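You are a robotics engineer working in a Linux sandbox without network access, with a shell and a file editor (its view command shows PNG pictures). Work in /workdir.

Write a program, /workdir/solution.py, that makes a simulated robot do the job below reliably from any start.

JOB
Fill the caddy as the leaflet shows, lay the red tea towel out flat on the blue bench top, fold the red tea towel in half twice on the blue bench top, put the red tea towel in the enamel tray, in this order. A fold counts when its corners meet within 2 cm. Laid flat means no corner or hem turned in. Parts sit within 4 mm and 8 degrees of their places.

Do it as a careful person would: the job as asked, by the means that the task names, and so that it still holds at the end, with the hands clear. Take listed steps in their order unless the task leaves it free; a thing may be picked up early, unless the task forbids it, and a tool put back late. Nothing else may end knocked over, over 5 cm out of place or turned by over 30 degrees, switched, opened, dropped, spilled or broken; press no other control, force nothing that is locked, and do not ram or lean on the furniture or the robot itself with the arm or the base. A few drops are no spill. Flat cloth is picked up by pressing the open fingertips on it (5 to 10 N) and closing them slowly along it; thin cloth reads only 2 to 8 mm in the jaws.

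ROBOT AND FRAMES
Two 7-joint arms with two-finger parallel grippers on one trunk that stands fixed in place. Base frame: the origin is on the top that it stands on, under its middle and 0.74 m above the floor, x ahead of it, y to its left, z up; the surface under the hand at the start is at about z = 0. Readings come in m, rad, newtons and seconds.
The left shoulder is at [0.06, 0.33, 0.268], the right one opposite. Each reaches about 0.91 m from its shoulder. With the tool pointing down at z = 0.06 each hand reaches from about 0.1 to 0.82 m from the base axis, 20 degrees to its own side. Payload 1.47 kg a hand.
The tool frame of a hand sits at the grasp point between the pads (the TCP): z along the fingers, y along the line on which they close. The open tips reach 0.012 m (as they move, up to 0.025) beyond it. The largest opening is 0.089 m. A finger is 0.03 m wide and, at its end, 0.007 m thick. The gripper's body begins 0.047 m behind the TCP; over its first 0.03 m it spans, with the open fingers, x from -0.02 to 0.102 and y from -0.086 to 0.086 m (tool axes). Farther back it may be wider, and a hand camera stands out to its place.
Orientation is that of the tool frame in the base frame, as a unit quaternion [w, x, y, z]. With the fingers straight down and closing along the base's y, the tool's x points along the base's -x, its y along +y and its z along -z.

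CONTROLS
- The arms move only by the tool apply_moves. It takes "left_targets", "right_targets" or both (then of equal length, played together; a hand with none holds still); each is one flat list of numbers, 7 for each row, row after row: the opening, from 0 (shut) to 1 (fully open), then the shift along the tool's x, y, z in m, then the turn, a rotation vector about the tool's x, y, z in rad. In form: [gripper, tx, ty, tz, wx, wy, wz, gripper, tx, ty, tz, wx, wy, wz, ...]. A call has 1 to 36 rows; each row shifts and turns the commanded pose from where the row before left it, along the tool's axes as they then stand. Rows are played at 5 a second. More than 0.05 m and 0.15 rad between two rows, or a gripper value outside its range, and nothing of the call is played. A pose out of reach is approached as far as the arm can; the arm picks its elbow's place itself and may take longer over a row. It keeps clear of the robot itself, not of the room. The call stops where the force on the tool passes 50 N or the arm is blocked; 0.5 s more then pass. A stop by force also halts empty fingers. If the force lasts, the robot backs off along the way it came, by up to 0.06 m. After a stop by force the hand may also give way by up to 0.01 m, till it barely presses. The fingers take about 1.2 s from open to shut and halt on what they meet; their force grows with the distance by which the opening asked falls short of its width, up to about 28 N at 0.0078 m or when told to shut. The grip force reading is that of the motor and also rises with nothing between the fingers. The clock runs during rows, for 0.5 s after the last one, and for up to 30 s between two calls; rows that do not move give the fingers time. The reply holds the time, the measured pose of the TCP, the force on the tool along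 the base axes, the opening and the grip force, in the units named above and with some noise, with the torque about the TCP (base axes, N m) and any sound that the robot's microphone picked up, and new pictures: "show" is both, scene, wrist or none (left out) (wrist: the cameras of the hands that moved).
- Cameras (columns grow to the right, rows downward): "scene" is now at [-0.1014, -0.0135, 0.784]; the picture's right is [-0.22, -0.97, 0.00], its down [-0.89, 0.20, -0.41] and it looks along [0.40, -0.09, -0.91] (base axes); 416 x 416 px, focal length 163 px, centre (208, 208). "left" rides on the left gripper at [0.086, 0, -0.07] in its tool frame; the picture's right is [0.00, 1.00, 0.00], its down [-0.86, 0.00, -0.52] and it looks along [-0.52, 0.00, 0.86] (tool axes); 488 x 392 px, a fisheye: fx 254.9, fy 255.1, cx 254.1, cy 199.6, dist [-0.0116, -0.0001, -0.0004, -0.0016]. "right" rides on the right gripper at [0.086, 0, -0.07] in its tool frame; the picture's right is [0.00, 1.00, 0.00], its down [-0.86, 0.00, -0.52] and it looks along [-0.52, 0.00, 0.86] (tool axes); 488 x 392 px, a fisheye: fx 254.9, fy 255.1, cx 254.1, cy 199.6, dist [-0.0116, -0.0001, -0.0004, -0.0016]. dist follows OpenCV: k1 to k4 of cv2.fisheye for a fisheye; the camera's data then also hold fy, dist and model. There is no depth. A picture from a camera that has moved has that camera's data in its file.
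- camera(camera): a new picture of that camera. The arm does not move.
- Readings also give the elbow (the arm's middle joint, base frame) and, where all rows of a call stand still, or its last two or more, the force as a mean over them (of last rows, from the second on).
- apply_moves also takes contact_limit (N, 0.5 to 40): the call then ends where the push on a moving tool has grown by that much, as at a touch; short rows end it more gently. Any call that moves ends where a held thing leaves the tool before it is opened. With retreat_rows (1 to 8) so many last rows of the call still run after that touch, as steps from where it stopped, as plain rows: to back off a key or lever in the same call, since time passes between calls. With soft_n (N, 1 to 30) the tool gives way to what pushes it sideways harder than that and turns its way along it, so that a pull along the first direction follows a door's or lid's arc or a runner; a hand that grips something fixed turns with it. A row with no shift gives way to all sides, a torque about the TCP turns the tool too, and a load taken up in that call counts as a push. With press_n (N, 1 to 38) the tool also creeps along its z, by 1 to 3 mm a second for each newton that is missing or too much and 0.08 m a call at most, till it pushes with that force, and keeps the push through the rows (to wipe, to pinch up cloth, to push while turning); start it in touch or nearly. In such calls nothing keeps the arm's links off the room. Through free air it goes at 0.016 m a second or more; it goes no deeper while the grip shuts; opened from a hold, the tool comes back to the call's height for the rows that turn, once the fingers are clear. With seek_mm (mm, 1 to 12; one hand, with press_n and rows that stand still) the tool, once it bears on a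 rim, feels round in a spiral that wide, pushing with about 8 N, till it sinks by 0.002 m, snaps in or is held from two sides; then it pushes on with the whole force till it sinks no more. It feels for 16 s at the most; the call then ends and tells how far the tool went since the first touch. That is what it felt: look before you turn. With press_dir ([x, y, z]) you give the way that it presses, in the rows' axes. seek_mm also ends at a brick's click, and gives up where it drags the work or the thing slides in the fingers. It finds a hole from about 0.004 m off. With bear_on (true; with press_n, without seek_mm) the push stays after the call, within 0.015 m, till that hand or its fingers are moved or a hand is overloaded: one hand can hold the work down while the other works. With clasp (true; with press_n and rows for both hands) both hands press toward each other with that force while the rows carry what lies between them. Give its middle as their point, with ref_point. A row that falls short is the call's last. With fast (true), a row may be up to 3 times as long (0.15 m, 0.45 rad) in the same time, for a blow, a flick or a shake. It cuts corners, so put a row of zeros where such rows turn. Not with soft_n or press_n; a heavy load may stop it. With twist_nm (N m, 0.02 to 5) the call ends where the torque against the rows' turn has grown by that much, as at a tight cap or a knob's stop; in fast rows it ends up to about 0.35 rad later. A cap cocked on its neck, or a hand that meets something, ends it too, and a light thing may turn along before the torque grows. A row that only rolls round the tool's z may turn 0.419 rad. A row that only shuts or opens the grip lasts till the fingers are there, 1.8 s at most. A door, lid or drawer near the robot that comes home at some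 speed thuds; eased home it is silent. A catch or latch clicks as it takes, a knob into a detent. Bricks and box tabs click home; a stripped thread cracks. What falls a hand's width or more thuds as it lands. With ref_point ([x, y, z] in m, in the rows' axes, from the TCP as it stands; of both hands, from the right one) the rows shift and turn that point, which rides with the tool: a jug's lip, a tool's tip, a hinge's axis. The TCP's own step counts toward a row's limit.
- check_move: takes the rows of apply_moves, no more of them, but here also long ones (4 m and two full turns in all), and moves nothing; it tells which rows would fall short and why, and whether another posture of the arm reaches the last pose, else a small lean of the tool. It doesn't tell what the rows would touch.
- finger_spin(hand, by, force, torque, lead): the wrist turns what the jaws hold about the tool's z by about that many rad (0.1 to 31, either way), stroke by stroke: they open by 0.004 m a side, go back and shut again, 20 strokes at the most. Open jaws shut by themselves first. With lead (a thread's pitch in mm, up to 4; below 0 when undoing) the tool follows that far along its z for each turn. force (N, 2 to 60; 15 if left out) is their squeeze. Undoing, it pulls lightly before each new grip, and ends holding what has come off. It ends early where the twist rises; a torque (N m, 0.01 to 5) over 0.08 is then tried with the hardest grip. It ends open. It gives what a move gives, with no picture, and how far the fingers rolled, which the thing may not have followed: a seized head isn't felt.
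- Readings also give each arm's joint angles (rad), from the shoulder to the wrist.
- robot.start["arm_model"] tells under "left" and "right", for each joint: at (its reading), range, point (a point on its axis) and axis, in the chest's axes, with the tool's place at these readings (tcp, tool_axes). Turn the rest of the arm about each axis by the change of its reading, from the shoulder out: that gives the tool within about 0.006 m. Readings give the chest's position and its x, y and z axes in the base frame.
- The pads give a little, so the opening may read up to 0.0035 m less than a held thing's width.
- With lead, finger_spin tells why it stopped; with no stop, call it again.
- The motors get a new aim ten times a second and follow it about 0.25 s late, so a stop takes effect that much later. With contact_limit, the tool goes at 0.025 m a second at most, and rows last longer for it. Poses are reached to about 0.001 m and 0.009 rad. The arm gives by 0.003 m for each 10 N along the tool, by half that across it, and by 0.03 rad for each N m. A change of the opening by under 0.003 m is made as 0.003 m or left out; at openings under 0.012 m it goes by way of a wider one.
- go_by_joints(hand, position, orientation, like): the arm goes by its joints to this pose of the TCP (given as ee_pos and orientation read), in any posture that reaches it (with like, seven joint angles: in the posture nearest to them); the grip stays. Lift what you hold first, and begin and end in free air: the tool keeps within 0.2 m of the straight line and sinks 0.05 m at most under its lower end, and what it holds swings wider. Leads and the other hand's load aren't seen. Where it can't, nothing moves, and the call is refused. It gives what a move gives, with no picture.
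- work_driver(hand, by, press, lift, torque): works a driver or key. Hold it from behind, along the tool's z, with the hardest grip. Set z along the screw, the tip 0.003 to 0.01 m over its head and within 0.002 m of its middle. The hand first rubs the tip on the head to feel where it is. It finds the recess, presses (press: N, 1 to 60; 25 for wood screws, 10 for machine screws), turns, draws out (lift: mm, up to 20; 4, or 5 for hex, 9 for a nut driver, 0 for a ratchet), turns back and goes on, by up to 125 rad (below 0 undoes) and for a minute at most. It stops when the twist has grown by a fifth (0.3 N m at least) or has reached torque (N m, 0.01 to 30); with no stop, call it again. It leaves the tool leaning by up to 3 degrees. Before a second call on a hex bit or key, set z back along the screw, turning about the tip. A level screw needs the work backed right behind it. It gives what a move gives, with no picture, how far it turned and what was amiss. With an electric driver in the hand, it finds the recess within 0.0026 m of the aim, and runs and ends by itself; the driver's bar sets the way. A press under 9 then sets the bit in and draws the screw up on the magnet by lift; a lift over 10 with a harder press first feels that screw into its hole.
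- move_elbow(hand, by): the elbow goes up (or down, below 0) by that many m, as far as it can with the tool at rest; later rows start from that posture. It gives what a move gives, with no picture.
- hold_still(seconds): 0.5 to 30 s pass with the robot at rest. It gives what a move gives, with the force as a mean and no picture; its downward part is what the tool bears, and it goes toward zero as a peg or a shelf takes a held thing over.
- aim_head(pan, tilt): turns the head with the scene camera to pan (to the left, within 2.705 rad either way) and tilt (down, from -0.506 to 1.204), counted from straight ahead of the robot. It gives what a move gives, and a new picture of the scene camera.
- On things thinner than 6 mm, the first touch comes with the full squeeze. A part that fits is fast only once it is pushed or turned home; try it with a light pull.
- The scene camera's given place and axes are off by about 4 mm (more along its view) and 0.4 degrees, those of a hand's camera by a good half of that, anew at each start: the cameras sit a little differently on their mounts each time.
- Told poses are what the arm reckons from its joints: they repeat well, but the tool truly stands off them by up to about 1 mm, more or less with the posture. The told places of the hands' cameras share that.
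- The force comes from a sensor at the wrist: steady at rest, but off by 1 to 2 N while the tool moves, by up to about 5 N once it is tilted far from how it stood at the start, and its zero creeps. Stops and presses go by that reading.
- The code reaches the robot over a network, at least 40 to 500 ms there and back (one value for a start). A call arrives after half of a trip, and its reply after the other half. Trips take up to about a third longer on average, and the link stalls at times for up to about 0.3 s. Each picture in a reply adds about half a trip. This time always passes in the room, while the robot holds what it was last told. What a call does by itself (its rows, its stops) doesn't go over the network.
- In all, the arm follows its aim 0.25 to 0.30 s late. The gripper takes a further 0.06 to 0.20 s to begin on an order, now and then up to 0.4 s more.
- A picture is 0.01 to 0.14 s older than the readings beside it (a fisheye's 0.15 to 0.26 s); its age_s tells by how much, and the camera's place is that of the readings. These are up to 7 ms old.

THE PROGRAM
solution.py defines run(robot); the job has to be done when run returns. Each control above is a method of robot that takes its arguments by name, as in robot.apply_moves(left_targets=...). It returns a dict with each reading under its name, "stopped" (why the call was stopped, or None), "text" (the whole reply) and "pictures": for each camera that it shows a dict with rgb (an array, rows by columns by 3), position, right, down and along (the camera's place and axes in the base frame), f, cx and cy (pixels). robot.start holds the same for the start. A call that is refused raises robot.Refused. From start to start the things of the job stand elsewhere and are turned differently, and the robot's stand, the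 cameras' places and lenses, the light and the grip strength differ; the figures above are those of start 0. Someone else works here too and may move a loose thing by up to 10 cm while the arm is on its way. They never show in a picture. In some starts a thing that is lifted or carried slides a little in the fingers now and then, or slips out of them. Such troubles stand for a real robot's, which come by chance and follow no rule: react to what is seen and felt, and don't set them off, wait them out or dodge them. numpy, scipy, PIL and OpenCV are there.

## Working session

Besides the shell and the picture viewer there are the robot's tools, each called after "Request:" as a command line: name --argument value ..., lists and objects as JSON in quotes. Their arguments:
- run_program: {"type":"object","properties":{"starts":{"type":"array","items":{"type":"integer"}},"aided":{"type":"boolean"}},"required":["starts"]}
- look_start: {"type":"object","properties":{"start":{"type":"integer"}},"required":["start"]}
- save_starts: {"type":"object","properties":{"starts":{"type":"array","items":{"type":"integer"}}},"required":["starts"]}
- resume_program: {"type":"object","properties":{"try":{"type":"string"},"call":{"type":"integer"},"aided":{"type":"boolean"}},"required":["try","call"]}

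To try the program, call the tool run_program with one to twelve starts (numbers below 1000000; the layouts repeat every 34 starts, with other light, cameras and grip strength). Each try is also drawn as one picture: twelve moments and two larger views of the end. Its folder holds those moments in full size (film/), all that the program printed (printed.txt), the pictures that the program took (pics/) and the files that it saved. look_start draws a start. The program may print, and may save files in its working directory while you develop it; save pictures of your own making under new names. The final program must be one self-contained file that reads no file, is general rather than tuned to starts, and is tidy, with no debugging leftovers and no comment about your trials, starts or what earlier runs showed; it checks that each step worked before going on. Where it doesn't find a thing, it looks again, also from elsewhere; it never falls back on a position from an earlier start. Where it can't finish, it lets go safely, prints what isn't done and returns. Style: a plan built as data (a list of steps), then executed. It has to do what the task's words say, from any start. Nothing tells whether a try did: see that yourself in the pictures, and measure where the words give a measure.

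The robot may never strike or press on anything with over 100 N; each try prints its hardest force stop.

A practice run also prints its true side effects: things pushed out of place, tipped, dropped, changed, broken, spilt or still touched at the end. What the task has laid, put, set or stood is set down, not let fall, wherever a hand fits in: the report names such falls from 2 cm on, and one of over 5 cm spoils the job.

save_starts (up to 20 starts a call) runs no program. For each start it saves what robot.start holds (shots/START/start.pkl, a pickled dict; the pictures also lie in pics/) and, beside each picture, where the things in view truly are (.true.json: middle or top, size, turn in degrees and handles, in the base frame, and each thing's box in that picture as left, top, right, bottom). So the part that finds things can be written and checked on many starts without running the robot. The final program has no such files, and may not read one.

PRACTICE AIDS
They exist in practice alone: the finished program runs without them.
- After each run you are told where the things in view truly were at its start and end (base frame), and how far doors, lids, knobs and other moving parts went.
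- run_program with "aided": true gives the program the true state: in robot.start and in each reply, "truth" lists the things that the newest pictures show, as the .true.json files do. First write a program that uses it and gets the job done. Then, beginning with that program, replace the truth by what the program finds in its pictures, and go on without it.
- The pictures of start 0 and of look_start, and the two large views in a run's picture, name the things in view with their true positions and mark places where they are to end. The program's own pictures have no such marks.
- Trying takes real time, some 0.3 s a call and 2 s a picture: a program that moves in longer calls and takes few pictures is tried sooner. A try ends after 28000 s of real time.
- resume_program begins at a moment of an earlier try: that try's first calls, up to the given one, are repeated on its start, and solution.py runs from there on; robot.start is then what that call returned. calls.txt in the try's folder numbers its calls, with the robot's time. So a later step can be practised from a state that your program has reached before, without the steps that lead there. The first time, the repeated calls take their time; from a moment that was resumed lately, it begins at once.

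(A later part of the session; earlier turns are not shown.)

```bash
cd /workdir; ls dev dev/src; wc -l dev/src/*; cat dev/build.sh; cat dev/src/10_core.py
```

```text
dev:
base0.py
base1.py
build.sh
kin.py
lay.png
lib.py
m.py
m_left0.png
m_left1.png
m_left2.png
m_right0.png
m_right1.png
m_right2.png
m_scene0.png
m_scene1.png
m_scene2.png
mk.sh
mont.py
mounts.pkl
rect.py
show.sh
space.py
src
t1.py
tab.py
tab.txt
tab2.py
truth.pkl
v.png
v2.png

dev/src:
10_core.py
20_view.py
30_caddy.py
35_fill.py
99_debug.py
  273 dev/src/10_core.py
  132 dev/src/20_view.py
  144 dev/src/30_caddy.py
  275 dev/src/35_fill.py
   61 dev/src/99_debug.py
  885 total
#!/bin/bash
# build.sh 'line'...  : dev build with a custom run(); no arguments: the final program
cd /workdir
if [ $# -eq 0 ]; then cat dev/src/[1-8]*.py dev/src/90*.py > solution.py; else
cat dev/src/[1-9]*.py > solution.py
{ echo; echo 'def run(robot):'; echo '    robot=Spy(robot)'; echo '    try:'; for l in "$@"; do echo "        $l"; done; echo '    except Exception: log("CRASH",traceback.format_exc())'; } >> solution.py
fi; python3 -m py_compile solution.py
"""Fill the sauce caddy, lay the tea towel flat, fold it twice and put it in the enamel tray.

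Lengths are in metres and angles in radians, in the robot's base frame.
"""
from collections import namedtuple

import cv2
import numpy as np
from scipy.optimize import least_squares
from scipy.spatial.distance import cdist
from scipy.spatial.transform import Rotation

rad = np.radians
LEFT, RIGHT = HANDS = ("left", "right")
OPEN = 0.089            # widest opening of the jaws
ELBOW_BACK = -0.075     # the elbows stay ahead of this x, clear of what stands behind the robot


class Failed(Exception):
    """A step cannot go on as planned."""


# ---------------------------------------------------------------- geometry

def vec(*values):
    return np.hstack(values).astype(float)


def length(v):
    return float(np.linalg.norm(v))


def unit(v):
    return np.asarray(v, float) / length(v)


def heading(v):
    return float(np.arctan2(v[1], v[0]))


def ray(angle):
    return vec(np.cos(angle), np.sin(angle))


def turned(points, angle):
    c, s = np.cos(angle), np.sin(angle)
    return np.asarray(points, float) @ np.array([[c, s], [-s, c]])


def across(v):
    """The direction a quarter turn to the left of v."""
    return vec(-v[1], v[0])


def wrap(angle):
    return (angle + np.pi) % (2 * np.pi) - np.pi


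def spin(rotvec):
    return Rotation.from_rotvec(rotvec).as_matrix()


def rotvec_of(matrix):
    return Rotation.from_matrix(matrix).as_rotvec()


def at_height(points, z):
    points = np.asarray(points, float)
    return np.concatenate([points, np.broadcast_to(z, points.shape[:-1])[..., None]], -1)


def down(yaw, lean=0.0, toward=None):
    """Tool axes with the fingers down and the camera toward yaw; the hand's top leans toward a direction."""
    c, s = np.cos(yaw), np.sin(yaw)
    toward = ray(yaw) if toward is None else toward
    return spin(lean * vec(across(toward), 0)) @ np.array([[c, s, 0], [s, -c, 0], [0, 0, -1.0]])


def yaw_of(axes):
    return heading(axes[:2, 0] + across(axes[:2, 1]))


def lean_of(axes):
    """How far the hand's top leans toward its camera."""
    return -np.arcsin(axes[2, 0])


def tip_reach(width):
    """How far the fingertips stand beyond the TCP at this opening."""
    return 0.026 - 0.013 * (width / OPEN) ** 2.5


Pose = namedtuple("Pose", "point axes width", defaults=[None])


# ---------------------------------------------------------------- the robot

class Arm:
    """Kinematic model of one arm, to choose postures and to foresee where the links will go."""

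    def __init__(self, start, hand):
        model, chest = start["arm_model"][hand], np.array(start["chest position"])
        self.zero, self.limits = np.array(model["at"]), np.array(model["range"])
        self.axes = np.array([unit(axis) for axis in model["axis"]])
        self.points = np.array(model["point"]) + chest
        self.tool = Pose(np.array(model["tcp"]) + chest, np.array(model["tool_axes"]).T)
        self.base = self.points[0, :2]
        self.sign = 1 if hand == RIGHT else -1

    def links(self, joints):
        """The tool's pose, and a point and the axis of each joint."""
        turns = spin(self.axes * (joints - self.zero)[:, None])
        frame, shift, points, axes = np.eye(3), np.zeros(3), [], []
        for point, axis, turn in zip(self.points, self.axes, turns):
            points.append(frame @ point + shift)
            axes.append(frame @ axis)
            shift, frame = shift + frame @ (point - turn @ point), frame @ turn
        return Pose(frame @ self.tool.point + shift, frame @ self.tool.axes), np.array(points), np.array(axes)

    def solve(self, joints, pose, swing=None):
        """Joints for a pose, by least motion from the given ones; swing puts the elbow that far to the left."""
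        side = vec(across(unit(pose.point[:2] - self.base)), 0)
        for _ in range(60):
            tool, points, axes = self.links(joints)
            error = vec(pose.point - tool.point, rotvec_of(pose.axes @ tool.axes.T))
            jacobian = np.vstack([np.cross(axes, tool.point - points).T, axes.T])
            if swing is not None:
                error = vec(error, np.clip(swing - (points[3] - points[1]) @ side, -0.02, 0.02))
                jacobian = np.vstack([jacobian, vec(np.cross(axes[:3], points[3] - points[:3]) @ side, 0, 0, 0, 0)])
            if np.abs(error).max() < 5e-4:
                return joints
            step = jacobian.T @ np.linalg.solve(jacobian @ jacobian.T + 1e-4 * np.eye(len(error)), error)
            joints = joints + step * min(1, 0.25 / np.abs(step).max())
        return None

    def posture(self, pose, swing=0.0):
        """Joints for a pose with the elbow up, swung outward where it would stand too far back."""
        bearing = heading(pose.point[:2] - self.base)
        joints = vec(self.sign * bearing, 0.1, 0, 2.0, 0, 1.1, -self.sign * wrap(yaw_of(pose.axes) - bearing))
        for extra in np.arange(0, 0.13, 0.04):
            joints = self.solve(joints, pose, swing - np.sign(bearing) * extra)
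            if joints is None or (np.abs(joints - self.limits.mean(1)) > np.ptp(self.limits, axis=1) / 2 - 0.05).any():
                return None
            if self.links(joints)[1][3, 0] > ELBOW_BACK + 0.02:
                return joints
        return None

    def balls(self, joints):
        """Centres and radii of balls that fill the arm and its hand."""
        tool, points, _ = self.links(joints)
        hand = tool.point + np.array([[0, 0, -0.27], [0, 0, -0.12], [0, -0.04, -0.07], [0, 0.04, -0.07],
                                      [0.03, 0, -0.12], [0.082, 0, -0.08]]) @ tool.axes.T
        rods = [(points[1], points[3], 0.055), (points[3], points[5], 0.05), (points[5], points[6], 0.05),
                (*hand[0:2], 0.05), (*hand[2:4], 0.035), (*hand[4:6], 0.028)]
        return (np.vstack([np.linspace(a, b, 9) for a, b, _ in rods]), np.repeat([r for _, _, r in rods], 9))


class Rig:
    """The robot's controls, in terms of poses in the base frame."""

    def __init__(self, robot):
        self.robot, self.reply = robot, robot.start
        self.arms = {hand: Arm(robot.start, hand) for hand in HANDS}
        self.width = {hand: 0.0 if self.read(hand, "finger_force") > 5 else min(OPEN, self.read(hand, "gripper_width"))
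                      for hand in HANDS}
        self.mount = {hand: np.zeros(6) for hand in HANDS}

    def read(self, hand, what):
        return self.reply[f"{hand}_{what}"]

    def pose(self, hand):
        w, x, y, z = self.read(hand, "orientation")
        return Pose(np.array(self.read(hand, "ee_pos")), Rotation.from_quat([x, y, z, w]).as_matrix(), self.width[hand])

    def look(self, hand):
        tool = self.pose(hand)._replace(width=self.read(hand, "gripper_width"))
        return View(self.robot.camera(camera=hand)["pictures"][hand], self.mount[hand], tool)

    def foresee(self, paths):
        """Refuse paths on which an elbow would go too far back or the arms would meet."""
        joints = {hand: np.array(self.read(hand, "joint angles")) for hand in HANDS}
        count = len(next(iter(paths.values())))
        room_now = None
        for index in [*range(0, count - 1, 2), count - 1]:
            for hand in paths:
                joints[hand] = self.arms[hand].solve(joints[hand], paths[hand][index])
                if joints[hand] is None:
                    raise Failed(f"a pose is out of the {hand} arm's reach")
            (a, ra), (b, rb) = (self.arms[hand].balls(joints[hand]) for hand in HANDS)
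            room = (min(self.arms[hand].links(joints[hand])[1][3, 0] for hand in paths) - ELBOW_BACK,
                    (np.linalg.norm(a[:, None] - b, axis=2) - ra[:, None] - rb).min())
            room_now = room_now or room
            if any(later < min(0, now - 0.003) for later, now in zip(room, room_now)):
                raise Failed("the arms have no room for a move")

    def play(self, paths, **options):
        """Play one row between each two poses of each hand's path. With contact_limit, tells if it touched."""
        self.foresee(paths)
        rows = {hand: [vec(b.width / OPEN, a.axes.T @ (b.point - a.point), rotvec_of(a.axes.T @ b.axes))
                       for a, b in zip(path, path[1:])] for hand, path in paths.items()}
        for first in range(0, len(next(iter(rows.values()))), 36):
            targets = {f"{hand}_targets": vec(*rows[hand][first:first + 36]).tolist() for hand in rows}
            self.reply = self.robot.apply_moves(**targets, **options)
            self.width.update({hand: paths[hand][:first + 37][-1].width for hand in paths})
            stop = self.reply["stopped"]
            if stop and ("left the tool" in stop or not {"contact_limit", "seek_mm"} & set(options)):
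                raise Failed(stop)
            if stop:
                return True
            if "out of reach" in self.reply["text"] or "meet the other arm" in self.reply["text"]:
                raise Failed("a pose is out of reach")
        return False

    def move(self, goals, step=0.04, turn=0.14, rest=0, **options):
        """Take each hand through its poses in straight lines, after resting for some rows."""
        paths = {hand: [self.pose(hand)] * (1 + rest) for hand in goals}
        for poses in zip(*goals.values()):
            legs = [(paths[hand], paths[hand][-1], pose, rotvec_of(pose.axes @ paths[hand][-1].axes.T))
                    for hand, pose in zip(goals, poses)]
            count = max(1, *(int(np.ceil(max(length(b.point - a.point) / step, length(w) / turn)))
                             for _, a, b, w in legs))
            for path, a, b, w in legs:
                width = a.width if b.width is None else b.width
                path += [Pose(a.point + (b.point - a.point) * t, spin(w * t) @ a.axes, width)
                         for t in np.arange(1, count + 1) / count]
        return self.play(paths, **options)

    def shift(self, hands, offset, width=None, **options):
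        poses = {hand: self.pose(hand) for hand in hands}
        return self.move({hand: [Pose(p.point + offset, p.axes, width)] for hand, p in poses.items()}, **options)

    def rise(self, hands, z, **options):
        """Move hands straight up or down to a height."""
        poses = {hand: self.pose(hand) for hand in hands}
        return self.move({hand: [Pose(vec(p.point[:2], z), p.axes)] for hand, p in poses.items()}, **options)

    def swing(self, hand, goal, **options):
        """Go straight to a pose, turning the hand the way round that its wrist allows."""
        start, base = self.pose(hand), self.arms[hand].base
        bearings = [heading(p.point[:2] - base) for p in (start, goal)]
        yaws = [yaw_of(p.axes) for p in (start, goal)]
        turn = wrap(yaws[1] - bearings[1]) - wrap(yaws[0] - bearings[0]) + wrap(bearings[1] - bearings[0])
        half = Pose((start.point + goal.point) / 2, spin([0, 0, turn / 2]) @ start.axes, goal.width)
        return self.move({hand: [half, goal] if abs(turn) > 2 else [goal]}, **options)

    def travel(self, hand, goal, swing=0.0):
        """Take an empty hand through free air to a pose, with the arm in a known posture."""
        floor = max(0.12, min(goal.point[2], 0.2))
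        if self.pose(hand).point[2] < floor - 0.01:
            self.rise([hand], floor)
        joints = self.arms[hand].posture(goal, swing)
        if joints is None:
            raise Failed(f"a pose is out of the {hand} arm's reach")
        x, y, z, w = Rotation.from_matrix(goal.axes).as_quat()
        try:
            self.reply = self.robot.go_by_joints(hand=hand, position=goal.point.tolist(),
                                                 orientation=[w, x, y, z], like=joints.tolist())
        except self.robot.Refused:
            self.swing(hand, Pose(goal.point, goal.axes))
        if self.reply["stopped"]:
            raise Failed(self.reply["stopped"])

    def holds(self, hand):
        return self.width[hand] == 0 and self.read(hand, "finger_force") > 5

    def let_go(self, hands):
        """Lower whatever the hands hold till it rests, open them and lift them clear."""
        holding = [hand for hand in hands if self.holds(hand)]
        if holding:
            self.rise(holding, 0.028, step=0.01, contact_limit=3)
        for hand in hands:
            self.shift([hand], 0, width=min(self.read(hand, "gripper_width") + 0.02, OPEN))
            self.rise([hand], max(0.2, self.pose(hand).point[2]))
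```

```bash
cd /workdir; cat dev/src/35_fill.py
```

```text
# ---------------------------------------------------------------- filling the caddy

CARRY_Z = 0.148     # height of a carried part's bottom: over the bottles in the caddy
LOOKOUTS = [[((0.33, -0.72, 0.33), -90), ((0.42, -0.63, 0.27), 0), ((0.33, -0.56, 0.33), 90)],
            [((0.36, -0.5, 0.3), 30), ((0.44, -0.74, 0.3), -40), ((0.32, -0.8, 0.3), -120)]]


class NoRoom(Failed):
    """Other things leave the hand no room."""


def hand_points(width):
    """Points on the outside of a hand and its wrist, in the tool frame."""
    half, tip = width / 2, tip_reach(width)
    finger = [(half, tip), (half + 0.007, tip), (half + 0.009, 0), (half + 0.017, -0.015), (half + 0.028, -0.03),
              (half + 0.042, -0.047), (half + 0.042, -0.075), (half + 0.015, -0.047)]
    points = [(x, side * y, z) for y, z in finger for side in (-1, 1) for x in (-0.016, 0, 0.016)]
    points += [(x, y, z) for x in (-0.02, 0.04, 0.06, 0.08, 0.102) for y in (-0.03, -0.01, 0.01, 0.03)
               for z in (-0.047, -0.075)]
    points += [(*point, z) for point in circle((0, 0), 0.052, 16) for z in (-0.08, -0.14, -0.2)]
    return np.array(points)


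def clearance(pose, balls):
    """Least distance from a hand to things given as balls, one (x, y, z, radius) in each row."""
    points = pose.point + hand_points(pose.width) @ pose.axes.T
    return (cdist(points, balls[:, :3]) - balls[:, 3]).min()


def raised(pose, by):
    return pose._replace(point=pose.point + by * UP)


def balls_of(part, found):
    kind = part.kind
    chain = [(z, kind.radius) for z in np.linspace(0.008, kind.side - 0.006, 8)]
    chain += [(0.1, 0.016), (0.115, 0.008), (0.125, 0.006)] * (kind is BOTTLE)
    return np.array([vec(found.foot + z * found.axis, radius) for z, radius in chain])


class Filling:
    """Puts the parts in the caddy with the right hand, and keeps what is known of where things are."""

    def __init__(self, rig):
        self.rig = rig
        self.caddy = self.sheet = None
        self.views, self.loose, self.placed = [], {}, []

    def empty(self):
        return [part for part in LEAFLET if part not in self.placed]

    def seated(self, part):
        return Found(vec(hole_of(part, self.caddy), CADDY_FLOOR), UP, 1)

    def obstacles(self, but=None):
        """All that stands on this end of the bench, as balls."""
        things = {**self.loose, **{part: self.seated(part) for part in self.placed}}
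        block = self.caddy[:2] + turned(grid(np.linspace(-0.047, 0.047, 7), np.linspace(-0.081, 0.081, 11)), self.caddy[2])
        z, y = grid(np.arange(0, SHEET_TOP, 0.015), np.linspace(-1, 1, 29) * (SHEET_WIDTH / 2 - 0.01)).reshape(-1, 2).T
        sheet = at_height(self.sheet[:2] + turned(np.stack([-SHEET_SLOPE * z - 0.012, y], 1), self.sheet[2]), z)
        return np.vstack([at_height(at_height(block.reshape(-1, 2), 0.018), 0.018), at_height(sheet, 0.014),
                          *(balls_of(part, found) for part, found in things.items() if part is not but)])

    def free_places(self):
        """The places on the bench at which a loose part could be."""
        places = grid(np.arange(0.06, 0.6, 0.006), np.arange(-0.99, -0.25, 0.006)).reshape(-1, 2)
        x, y = turned(places - self.sheet[:2], -self.sheet[2]).T
        clear = (x > 0.012) | (np.abs(y) > SHEET_WIDTH / 2 + 0.02)
        clear &= (np.abs(turned(places - self.caddy[:2], -self.caddy[2])) > CADDY_SIZE / 2).any(1)
        return places[clear & (np.linalg.norm(places - self.rig.arms[RIGHT].base, axis=1) > 0.1)]

    def look_round(self, lookouts):
        rig, views = self.rig, []
        rig.rise([RIGHT], 0.38 if rig.pose(RIGHT).point[0] < 0.12 else 0.3)
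        for point, yaw in lookouts:
            (rig.swing if rig.holds(RIGHT) else rig.travel)(RIGHT, Pose(vec(point), down(rad(yaw))))
            views.append(rig.look(RIGHT))
        return views

    def find_caddy(self, views):
        caddy = match_caddy(views, self.caddy)
        if self.caddy is None:
            self.rig.mount[RIGHT] = calibrate_camera(views, caddy)
        caddy = fit_caddy(views, self.empty(), caddy)
        if caddy is None:
            raise Failed("the caddy's holes are not in sight")
        self.caddy = caddy

    def survey(self):
        """Find the caddy, the leaflet and the loose parts; where one is not plain to see, look from more sides."""
        self.views, self.loose = [], {}
        for lookouts in LOOKOUTS:
            self.views += self.look_round(lookouts)
            try:
                self.find_caddy(self.views)
            except Failed:
                continue
            self.sheet = find_sheet(self.views)
            finds = {part: find_part(self.views, part, self.free_places()) for part in self.empty()}
            for part, found in finds.items(): log("FOUND", part.name, found.foot, found.axis, "%.2f" % found.score, error(part, found))
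            self.loose = {part: found for part, found in finds.items() if found.score > 0.33}
            if all(found.score > 0.55 and found.axis[2] for found in finds.values()):
                return

    def roomiest(self, part, options):
        """Of (pose, dislike) pairs, a pose that the hand can come down to, clear of the other things."""
        balls, arm = self.obstacles(but=part), self.rig.arms[RIGHT]
        rooms = [min(clearance(raised(pose, z), balls) for z in (0, 0.03, 0.06)) for pose, _ in options]
        for room, (pose, _) in sorted(zip(rooms, options), key=lambda pair: pair[1][1] - min(pair[0], 0.016)):
            if room > 0.001 and all(arm.posture(raised(pose, z)) is not None for z in (CARRY_Z, 0)):
                log("pose", pose.point, "yaw %.0f lean %.0f room %.3f" % (np.degrees(yaw_of(pose.axes)), np.degrees(lean_of(pose.axes)), room))
                return pose
        raise NoRoom(f"there is no room for the hand at the {part.name}")

    def hole_yaw(self, part):
        """Where the hand's camera points as a part goes in: the fingers then pass beside no bottle."""
        return wrap(self.caddy[2] - rad(90) * (part.kind is BOTTLE))

    def look_closer(self, part):
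        """How far a part is from where it was thought to be, by one more view from near by."""
        view, found = self.rig.look(RIGHT), self.loose[part]
        near = at_height(grid(*[np.arange(-0.021, 0.022, 0.003)] * 2).reshape(-1, 2), 0)
        scores = likeness([view], part, found.foot + near, found.axis)
        here = scores[np.linalg.norm(near, axis=1) < 0.0035].max()
        log("STILL %.2f %.2f" % (here, scores.max()), error(part, found))
        if here < max(0.2, 0.65 * scores.max()):
            raise Failed(f"the {part.name} is not where it was")
        log("   ", error(part, fit_part([*self.views, view], part, found)))
        return fit_part([*self.views, view], part, found).foot - found.foot

    def take(self, part, grasp):
        """Come down on a part from above, see that it is still there, and shut the jaws on it."""
        rig = self.rig
        rig.travel(RIGHT, Pose(vec(grasp.point[:2], 0.21), grasp.axes))
        rig.move({RIGHT: [raised(grasp, max(0.06, 0.14 - grasp.point[2]))]})
        if rig.move({RIGHT: [grasp._replace(point=grasp.point + self.look_closer(part))]}, step=0.02, contact_limit=6):
            raise Failed(f"something is in the way of the {part.name}")
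        rig.shift([RIGHT], 0, width=0.0)
        if abs(rig.read(RIGHT, "gripper_width") - 2 * part.kind.radius + 0.001) > 0.004:
            rig.shift([RIGHT], 0, width=grasp.width)
            raise Failed(f"the jaws missed the {part.name}")

    def release(self, part):
        self.rig.shift([RIGHT], 0, width=2 * part.kind.radius + 0.012)
        self.rig.shift([RIGHT], -0.045 * self.rig.pose(RIGHT).axes[:, 2])
        self.rig.rise([RIGHT], 0.2)

    def set_down(self, part, pose):
        """Carry a held part to a pose on the bench, lower it till it touches and let go."""
        rig, over = self.rig, Pose(vec(pose.point[:2], CARRY_Z + part.kind.grip_z), pose.axes)
        rig.rise([RIGHT], over.point[2], step=0.025)
        rig.swing(RIGHT, over._replace(axes=down(yaw_of(pose.axes), max(0, lean_of(pose.axes)))), step=0.03)
        rig.move({RIGHT: [over, Pose(pose.point + 0.022 * UP, pose.axes)]}, step=0.03, turn=0.1)
        rig.shift([RIGHT], -0.032 * UP, step=0.01, contact_limit=3)
        self.release(part)

    def handle(self, part, grasp, place):
        """Take a part and place it; if that fails with the part still held, put it back."""
        self.take(part, grasp)
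        try:
            place()
        except Failed:
            if self.rig.holds(RIGHT):
                self.set_down(part, grasp)
            raise

    def grasp_standing(self, part):
        point = self.loose[part].foot + part.kind.grip_z * UP
        return self.roomiest(part, [(Pose(point, down(yaw, lean), 2 * part.kind.radius + 0.02),
                                     0.001 * abs(yaw - self.hole_yaw(part)) + 0.015 * lean)
                                    for lean in rad([0, 10, 18, 25]) for yaw in rad(np.arange(-150, 121, 15))])

    def grasp_lying(self, part):
        """From above, near the part's top, with the camera on that side."""
        (foot, axis, _), kind = self.loose[part], part.kind
        return self.roomiest(part, [
            (Pose(vec((foot + (kind.grip_z - 0.008 + 0.012 * lean) * axis)[:2], 0.026 + 0.012 * lean),
                  down(heading(axis) + skew, lean), 2 * kind.radius + 0.02), 0.03 * abs(skew) - 0.015 * lean)
            for lean in rad([25, 15, 5]) for skew in rad([0, -12, 12])])

    def stand_elsewhere(self, part, away_from=None):
        """Stand a part, upright or lying, on a free spot of the bench."""
        (foot, axis, _), base = self.loose[part], self.rig.arms[RIGHT].base
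        grasp = self.grasp_standing(part) if axis[2] else self.grasp_lying(part)
        upright = spin(np.cross(vec(ray(yaw_of(grasp.axes)), 0), UP) * (0 if axis[2] else np.pi / 2))
        bench = Plan(self.views, lambda view: view.like(BENCH), ((0.2, 0.52), (-0.9, -0.38)), 0, step=0.006)
        spots = bench.places[::5, ::5][cv2.blur(bench.value, (9, 9))[::5, ::5] > 0.85]
        balls, options = self.obstacles(but=part), []
        for spot in spots[(cdist(spots, balls[:, :2]) - balls[:, 3]).min(1) > 0.045]:
            if length(spot - base) < 0.6 and (away_from is None or length(spot - away_from) > 0.16):
                for skew in rad([0, -35, 35, -70, 70]):
                    turn = spin((heading(spot - base) + skew - yaw_of(grasp.axes)) * UP) @ upright
                    pose = Pose(vec(spot, 0) + turn @ (grasp.point - foot), turn @ grasp.axes, grasp.width)
                    options.append((pose, 0.003 * abs(skew)))
        stand = self.roomiest(part, options)
        self.handle(part, grasp, lambda: self.set_down(part, stand))

    def make_room(self, part):
        """Move the part that stands nearest to this one out of the way."""
        here = self.loose[part].foot + part.kind.grip_z * self.loose[part].axis
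        others = [other for other, found in self.loose.items() if other is not part and found.axis[2]]
        if not others:
            raise Failed(f"there is no room for the hand at the {part.name}")
        self.stand_elsewhere(min(others, key=lambda other: clearance(Pose(here, down(0), 0.06), balls_of(
            other, self.loose[other]))), away_from=here[:2])

    def over_hole(self, part):
        """Carry a part to over its hole, wherever the caddy now is; gives the pose with the part at the bench's level."""
        rig, held = self.rig, self.rig.pose(RIGHT).axes
        rig.rise([RIGHT], CARRY_Z + part.kind.grip_z, step=0.025)
        for lookouts in [*LOOKOUTS, None]:
            axes = spin((self.hole_yaw(part) - yaw_of(held)) * UP) @ held
            rig.swing(RIGHT, Pose(vec(hole_of(part, self.caddy), CARRY_Z + part.kind.grip_z), axes), step=0.03)
            caddy = fit_caddy([rig.look(RIGHT)], self.empty(), self.caddy)
            log("OVER", None if caddy is None else np.round(1000 * (hole_of(part, caddy) - hole_of(part, self.caddy)), 1))
            if caddy is not None:
                self.caddy = caddy
                return Pose(vec(hole_of(part, caddy), part.kind.grip_z), axes)
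            if lookouts:
                self.find_caddy(self.look_round(lookouts))
        raise Failed("the caddy's holes are not in sight")

    def insert(self, part):
        """Lower a held part into its hole, feeling for the hole if it meets the rim."""
        rig, goal = self.rig, self.over_hole(part)
        rig.move({RIGHT: [raised(goal, CADDY_TOP + 0.018)]}, step=0.03)
        for seek in (4, 9, None):
            rig.rise([RIGHT], goal.point[2] - 0.006, step=0.01, contact_limit=4)
            log("DEPTH %.4f" % (rig.pose(RIGHT).point[2] - part.kind.grip_z), seek)
            if rig.pose(RIGHT).point[2] - part.kind.grip_z < CADDY_TOP - 0.01:
                return
            if seek:
                rig.move({RIGHT: [rig.pose(RIGHT)]}, rest=3, press_n=9, seek_mm=seek, press_dir=(-UP @ goal.axes).tolist())
                rig.shift([RIGHT], 0.002 * UP)
        raise Failed(f"the {part.name} does not go into its hole")

    def stands_in_hole(self, part):
        view = self.rig.look(RIGHT)
        top = at_height(circle(hole_of(part, self.caddy), 0.008, 8), CADDY_FLOOR + part.kind.side + 0.004)
        log("SEATED %.2f" % view.at(view.like(top_colour(part)), top)[0].mean(), error(part, self.seated(part)))
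        return view.at(view.like(top_colour(part)), top)[0].mean() > 0.2

    def try_to_put(self, part):
        """Put a part in its hole and give True, or else do what must be done first."""
        if part not in self.loose:
            self.survey()
        if part not in self.loose:
            raise Failed(f"the {part.name} is not in sight")
        try:
            if not self.loose[part].axis[2]:
                return self.stand_elsewhere(part)
            grasp = self.grasp_standing(part)
        except NoRoom:
            return self.make_room(part)
        self.handle(part, grasp, lambda: self.insert(part))
        self.release(part)
        return self.stands_in_hole(part)

    def put(self, part):
        trouble = Failed(f"the {part.name} is not seen in its hole")
        for _ in range(8):
            try:
                TAG[0] = part.name
                if self.try_to_put(part):
                    self.placed.append(part)
                    del self.loose[part]
                    return
            except Failed as failure:
                log("TROUBLE", failure)
                trouble = failure
                self.rig.let_go([RIGHT])
            self.loose = {}
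        raise trouble
```

```bash
cd /workdir; cat dev/src/20_view.py dev/src/99_debug.py; cat dev/lib.py; sed -n 1,40p dev/src/30_caddy.py
```

```text
# ---------------------------------------------------------------- pictures

BENCH_COLOUR = vec(95, 135, 170)
Colour = namedtuple("Colour", "middle spread")      # as tones: log red/green, log blue/green, log brightness
BENCH = Colour((-0.31, 0.2, -0.05), (0.06, 0.06, 0.35))


def grid(xs, ys):
    return np.stack(np.meshgrid(xs, ys, indexing="ij"), -1)


def circle(centre, radius, count=24):
    angles = np.arange(count) * 2 * np.pi / count
    return np.asarray(centre) + radius * np.stack([np.cos(angles), np.sin(angles)], -1)


def pick(image, pixels):
    """The values of an image at any array of places."""
    flat = pixels.reshape(-1, 2).astype(np.float32)
    rows = np.resize(flat, (-(-len(flat) // 1024), 1024, 2))
    values = cv2.remap(image, rows, None, cv2.INTER_LINEAR, borderMode=cv2.BORDER_CONSTANT)
    return values.reshape(-1, *image.shape[2:])[:len(flat)].reshape(*pixels.shape[:-1], *image.shape[2:])


class View:
    """One picture of a hand's camera, with its colours balanced on the bench top.

    mount corrects the camera's told place: a shift and a turn in the camera's own axes.
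    """

    def __init__(self, picture, mount, tool):
        self.picture, self.layers = picture, {}
        self.remount(mount)
        rgb = picture["rgb"].astype(np.float32)
        self.free = self._free_pixels(rgb, tool)
        pixels = self.project(at_height(grid(np.arange(0.1, 0.55, 0.01), np.arange(-0.9, 0.3, 0.01)), 0))
        colours = pick(rgb, pixels)[pick(self.free, pixels) > 0.5]
        bench = colours[(colours[:, 2] > 1.15 * colours[:, 0]) & (colours.max(1) < 250)]
        self.rgb = rgb * (BENCH_COLOUR / np.median(bench, 0) if len(bench) > 20 else 1).astype(np.float32)
        red, green, blue = np.log(cv2.GaussianBlur(self.rgb, (0, 0), 0.7) + 12).transpose(2, 0, 1)
        self.tone = np.dstack([red - green, blue - green, (red + green + blue) / 3 - np.log(BENCH_COLOUR + 12).mean()])

    def _free_pixels(self, rgb, tool):
        """1 where the picture shows the room, 0 on the hand and outside the lens's circle."""
        free = (cv2.erode(cv2.dilate(rgb.max(2), np.ones((5, 5))), np.ones((13, 13))) > 6).astype(np.float32)
        half, tip = tool.width / 2, tip_reach(tool.width)
        for side in (-1, 1):
            finger = [(x, side * (half + y), z) for x in (-0.018, 0.018)
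                      for y, z in ((-0.002, tip + 0.002), (0.01, tip + 0.002), (-0.002, -0.045), (0.05, -0.04))]
            pixels = self.project(tool.point + np.array(finger) @ tool.axes.T)
            cv2.fillConvexPoly(free, cv2.convexHull(pixels.astype(np.int32)), 0)
        free[int(self.project(tool.point - 0.038 * tool.axes[:, 2])[1]):] = 0
        return free

    def remount(self, mount):
        told = np.array([self.picture[key] for key in ("right", "down", "along")]).T
        self.eye, self.axes = np.array(self.picture["position"]) + told @ mount[:3], told @ spin(mount[3:])

    def project(self, points):
        x, y, z = np.moveaxis((points - self.eye) @ self.axes, -1, 0)
        radius = np.hypot(x, y) + 1e-9
        angle = np.arctan2(radius, z)
        scale = angle * np.polyval([*self.picture["dist"][::-1], 1], np.minimum(angle, 1.6) ** 2) / radius
        return np.stack([self.picture["cx"] + self.picture["f"] * x * scale,
                         self.picture["cy"] + self.picture["fy"] * y * scale], -1)

    def like(self, colour):
        """For each pixel, 0 to 1, how well it has a colour."""
        if colour not in self.layers:
            misfit = (((self.tone - colour.middle) / colour.spread) ** 2).sum(2)
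            self.layers[colour] = (1 / (1 + (misfit / 7) ** 3)).astype(np.float32)
        return self.layers[colour]

    def at(self, layer, points):
        """A layer's values where points appear, and 1 or 0 for whether each is in sight."""
        pixels = self.project(points)
        return pick(layer, pixels), pick(self.free, pixels)


class Plan:
    """A layer of the views (a function of a view) as it lies on a level plane, seen from above."""

    def __init__(self, views, layer, area, z, step=0.002):
        self.step, self.places = step, grid(np.arange(*area[0], step), np.arange(*area[1], step))
        values, seen = np.swapaxes([view.at(layer(view), at_height(self.places, z)) for view in views], 0, 1)
        self.seen = seen.max(0)
        self.value = (values * seen).sum(0) / (seen.sum(0) + 1e-3)

    def match(self, inside, size, angles):
        """The (x, y, angle) at which a flat shape fits best, and how well, up to 1."""
        offsets = np.arange(-int(length(size) / 2 / self.step) - 8, 0) * self.step
        offsets = grid(*[vec(offsets, 0, -offsets[::-1])] * 2)
        best = (-1, None)
        for angle in angles:
            local = turned(offsets, -angle)
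            shape = inside(local)
            rest = ~shape & (np.abs(local) < np.array(size) / 2 + 0.012).all(-1)
            stencil = (shape / shape.sum() - rest / rest.sum()).astype(np.float32)
            fit = cv2.filter2D((self.value - 0.5) * self.seen, -1, stencil, borderType=cv2.BORDER_CONSTANT)
            if fit.max() > best[0]:
                best = (fit.max(), vec(self.places.reshape(-1, 2)[fit.argmax()], angle))
        return best[1], best[0]


def fit_edges(views, curves, guess, slack, reaches=(5, 3, 2)):
    """Adjust a model's values, each within about its slack, till its curves lie on edges in the views.

    Gives the values and, for each curve, the share of its points that found an edge.
    """
    values = guess
    for reach in reaches:
        steps, marks = np.arange(-reach - 1, reach + 1.1, 0.25), []
        for view in views:
            pixels = view.project(curves(values, view))
            normals = np.gradient(pixels, axis=-2)[..., ::-1] * [1, -1]
            normals /= np.linalg.norm(normals, axis=-1, keepdims=True)
            tones = pick(view.tone, pixels[..., None, :] + normals[..., None, :] * steps[:, None])
            tones = np.exp(tones[..., 2:] / 2) * np.concatenate([tones[..., :2], 2 + 0 * tones[..., 2:]], -1)
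            contrast = np.linalg.norm(tones[..., 8:, :] - tones[..., :-8, :], axis=-1)
            weight = pick(view.free, pixels) * np.clip(contrast.max(-1) / 0.1 - 0.5, 0, 1)
            marks.append((pixels + normals * steps[4:-4][contrast.argmax(-1), None], normals, weight))

        def misses(trial):
            return np.array([((view.project(curves(trial, view)) - edges) * normals).sum(-1)
                             for view, (edges, normals, _) in zip(views, marks)])

        weights = np.array([weight for *_, weight in marks])
        values = least_squares(lambda trial: vec(weights.ravel() * np.arctan(misses(trial).ravel() / reach * 2) * reach,
                                                 (trial - guess) / slack * 2), values, x_scale=slack).x
    return values, (weights * (np.abs(misses(values)) < 1.2)).mean(-1).max(0)


# ======== development only
import pickle, traceback, time
np.set_printoptions(precision=4, suppress=True, linewidth=200)
LOG = open('log.txt', 'w', buffering=1)
def log(*a): print(*a, file=LOG)
TRUTH = {}
SHOTS = []
class Spy:
    def __init__(s, robot):
        s.r = robot; s.start = robot.start; s.Refused = robot.Refused; s.n = 0; s.last = robot.start
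        TRUTH.update({t['name']: t for t in robot.start.get('truth', [])})
    def __getattr__(s, name):
        def call(**kw):
            try: r = getattr(s.r, name)(**kw)
            except s.Refused as e:
                log('  >> REFUSED', name, e); raise
            s.n += 1
            TRUTH.update({t['name']: t for t in r.get('truth', [])})
            if name == 'camera':
                SHOTS.append(dict(n=s.n, cam=kw['camera'], truth=dict(TRUTH), seen=[t['name'] for t in r.get('truth', [])], tag=TAG[0],
                                  state={k: v for k, v in s.last.items() if k.startswith(('left_', 'right_'))}))
                log('  #%d pic %d %s' % (s.n, len(SHOTS) - 1, kw['camera']))
                pickle.dump(SHOTS, open('shots.pkl', 'wb'))
            else:
                s.last = r
                for l in r['text'].split('\n'):
                    if not l.startswith(('left_', 'right_', 'clock', 'chest', 'head', 'left joints', 'right joints', 'hardest', 'stops so')): log('  >>', l)
                for h in HANDS:
                    if kw.get('hand') == h or h + '_targets' in kw:
                        log('  #%d' % s.n, name[:5], h[0], r[h + '_ee_pos'], 'F', r[h + '_ft_force'], 'w', r[h + '_gripper_width'], r[h + '_finger_force'], 't', r['clock'], 'elb', np.round(r[h + '_elbow'], 2))
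            return r
        return call
TAG = ['']
def error(part, found):
    t = TRUTH.get(part.name)
    if not t or found is None: return ''
    return 'err %s tilt %s' % (np.round(1000 * (found.foot + found.axis * part.kind.height / 2 - t['centre']), 1), t.get('tilt'))
def dev_fill(rig):
    rig.travel(LEFT, Pose(vec(0.35, 0.25, 0.3), down(0)))
    f = Filling(rig)
    for part in LEAFLET: f.put(part)
    return f

def dev_topple(rig, which):
    rig.travel(LEFT, Pose(vec(0.35, 0.25, 0.3), down(0)))
    f = Filling(rig)
    for i, part in enumerate(LEAFLET):
        if i in which:
            f.survey()
            point = f.loose[part].foot + part.kind.grip_z * UP
            g = f.roomiest(part, [(Pose(point, down(yaw, rad(22)), 0.06), 0.001 * abs(yaw - 2 * np.sin(100 * point[0]))) for yaw in rad(np.arange(-150, 121, 15))])
            f.take(part, g)
            d = vec(ray(yaw_of(g.axes)), 0); R = spin(np.cross(d, UP) * rad(42))
            foot = f.loose[part].foot + 0.014 * UP + 0.03 * d
            rig.shift([RIGHT], 0.014 * UP)
            rig.move({RIGHT: [Pose(foot + R @ (part.kind.grip_z * UP), R @ g.axes)]})
            rig.shift([RIGHT], 0, width=0.07); rig.rise([RIGHT], 0.2); rig.robot.hold_still(seconds=2)
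            f.loose = {}; log("TOPPLED", part.name, -d)
        f.put(part)
import glob,pickle,os,sys
_src=''.join(open(f).read() for f in sorted(glob.glob('/workdir/dev/src/[1-8]*.py')))
exec(compile(_src,'solution_src','exec'))
np.set_printoptions(precision=4, suppress=True, linewidth=200)
def start_of(l): return pickle.load(open(f'/workdir/shots/{l}/start.pkl','rb'))
TR=pickle.load(open('/workdir/dev/truth.pkl','rb'))
import json
def shots(run):
    """list of dicts with view() maker"""
    S=pickle.load(open(f'{run}/shots.pkl','rb'))
    fs=[f for f in sorted(glob.glob(f'{run}/pics/*.png')) if not os.path.basename(f).startswith('000_')]
    for s,f in zip(S,fs): s['file']=f
    return S
def view_of(s,mount=np.zeros(6)):
    j=json.load(open(s['file'].replace('.png','.json'))); j['rgb']=cv2.imread(s['file'])[:,:,::-1].copy()
    h=s['cam']; st=s['state']; w,x,y,z=st[h+'_orientation']
    return View(j,mount,Pose(np.array(st[h+'_ee_pos']),Rotation.from_quat([x,y,z,w]).as_matrix(),st[h+'_gripper_width']))
def sheet(ims,cols,out='/tmp/o.png'):
    ims=[np.clip(i if i.ndim==3 else np.dstack([i]*3),0,255).astype(np.uint8) for i in ims]
    H=max(i.shape[0] for i in ims);W=max(i.shape[1] for i in ims)
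    ims=[cv2.copyMakeBorder(i,0,H-i.shape[0],0,W-i.shape[1],0) for i in ims]
    while len(ims)%cols: ims.append(ims[0]*0)
    cv2.imwrite(out,np.vstack([np.hstack(ims[i:i+cols]) for i in range(0,len(ims),cols)])[:,:,::-1])
def log(*a): pass
def error(*a): pass
TAG=['']


# ---------------------------------------------------------------- seeing the caddy and its parts

UP = vec(0, 0, 1)
Kind = namedtuple("Kind", "radius side painted height grip_z hole_radius")
BOTTLE = Kind(radius=0.021, side=0.09, painted=0.09, height=0.13, grip_z=0.087, hole_radius=0.0217)
POT = Kind(radius=0.016, side=0.066, painted=0.046, height=0.07, grip_z=0.06, hole_radius=0.0167)
CADDY_SIZE, CADDY_TOP, CADDY_FLOOR = vec(0.12, 0.188), 0.034, 0.008
SHEET_WIDTH, SHEET_TOP, SHEET_SLOPE = 0.42, 0.265, 0.5      # the leaflet leans back by that much of its height
WOOD = Colour((0.12, -0.15, -0.12), (0.06, 0.075, 0.19))
CHROME = Colour((-0.09, 0.05, 0.33), (0.05, 0.045, 0.27))

# What the leaflet shows: each part with its hole, in the caddy's own frame, and its colour.
Part = namedtuple("Part", "name kind hole colour")
LEAFLET = [
    Part("relish bottle", BOTTLE, (-0.031, 0.0627), Colour((0.2, -0.04, -0.7), (0.12, 0.1, 0.2))),
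    Part("mustard bottle", BOTTLE, (-0.031, 0), Colour((0.12, -1.05, -0.22), (0.08, 0.3, 0.25))),
    Part("tomato sauce bottle", BOTTLE, (-0.031, -0.0627), Colour((0.9, 0.04, -0.62), (0.2, 0.1, 0.25))),
    Part("herb pot", POT, (0.031, 0.0627), Colour((-0.56, -0.1, -0.58), (0.11, 0.1, 0.25))),
    Part("pepper pot", POT, (0.031, 0), Colour((-0.25, 0.18, -0.85), (0.12, 0.08, 0.22))),
    Part("salt pot", POT, (0.031, -0.0627), Colour((-0.11, 0.07, 0.05), (0.055, 0.04, 0.22))),
]
Found = namedtuple("Found", "foot axis score")      # the middle of a part's bottom, and the way to its top


def hole_of(part, caddy):
    return caddy[:2] + turned(part.hole, caddy[2])


def rims(parts, caddy):
    return at_height([circle(hole_of(part, caddy), part.kind.hole_radius) for part in parts], CADDY_TOP)


def fit_caddy(views, empty, caddy):
    """The caddy's (x, y, angle) near a guess, measured on the holes still empty; or None."""
    caddy, found = fit_edges(views, lambda values, view: rims(empty, values), caddy, vec(0.005, 0.005, 0.02))
    return caddy if found[0] > 0.7 or found.mean() > 0.6 else None
```

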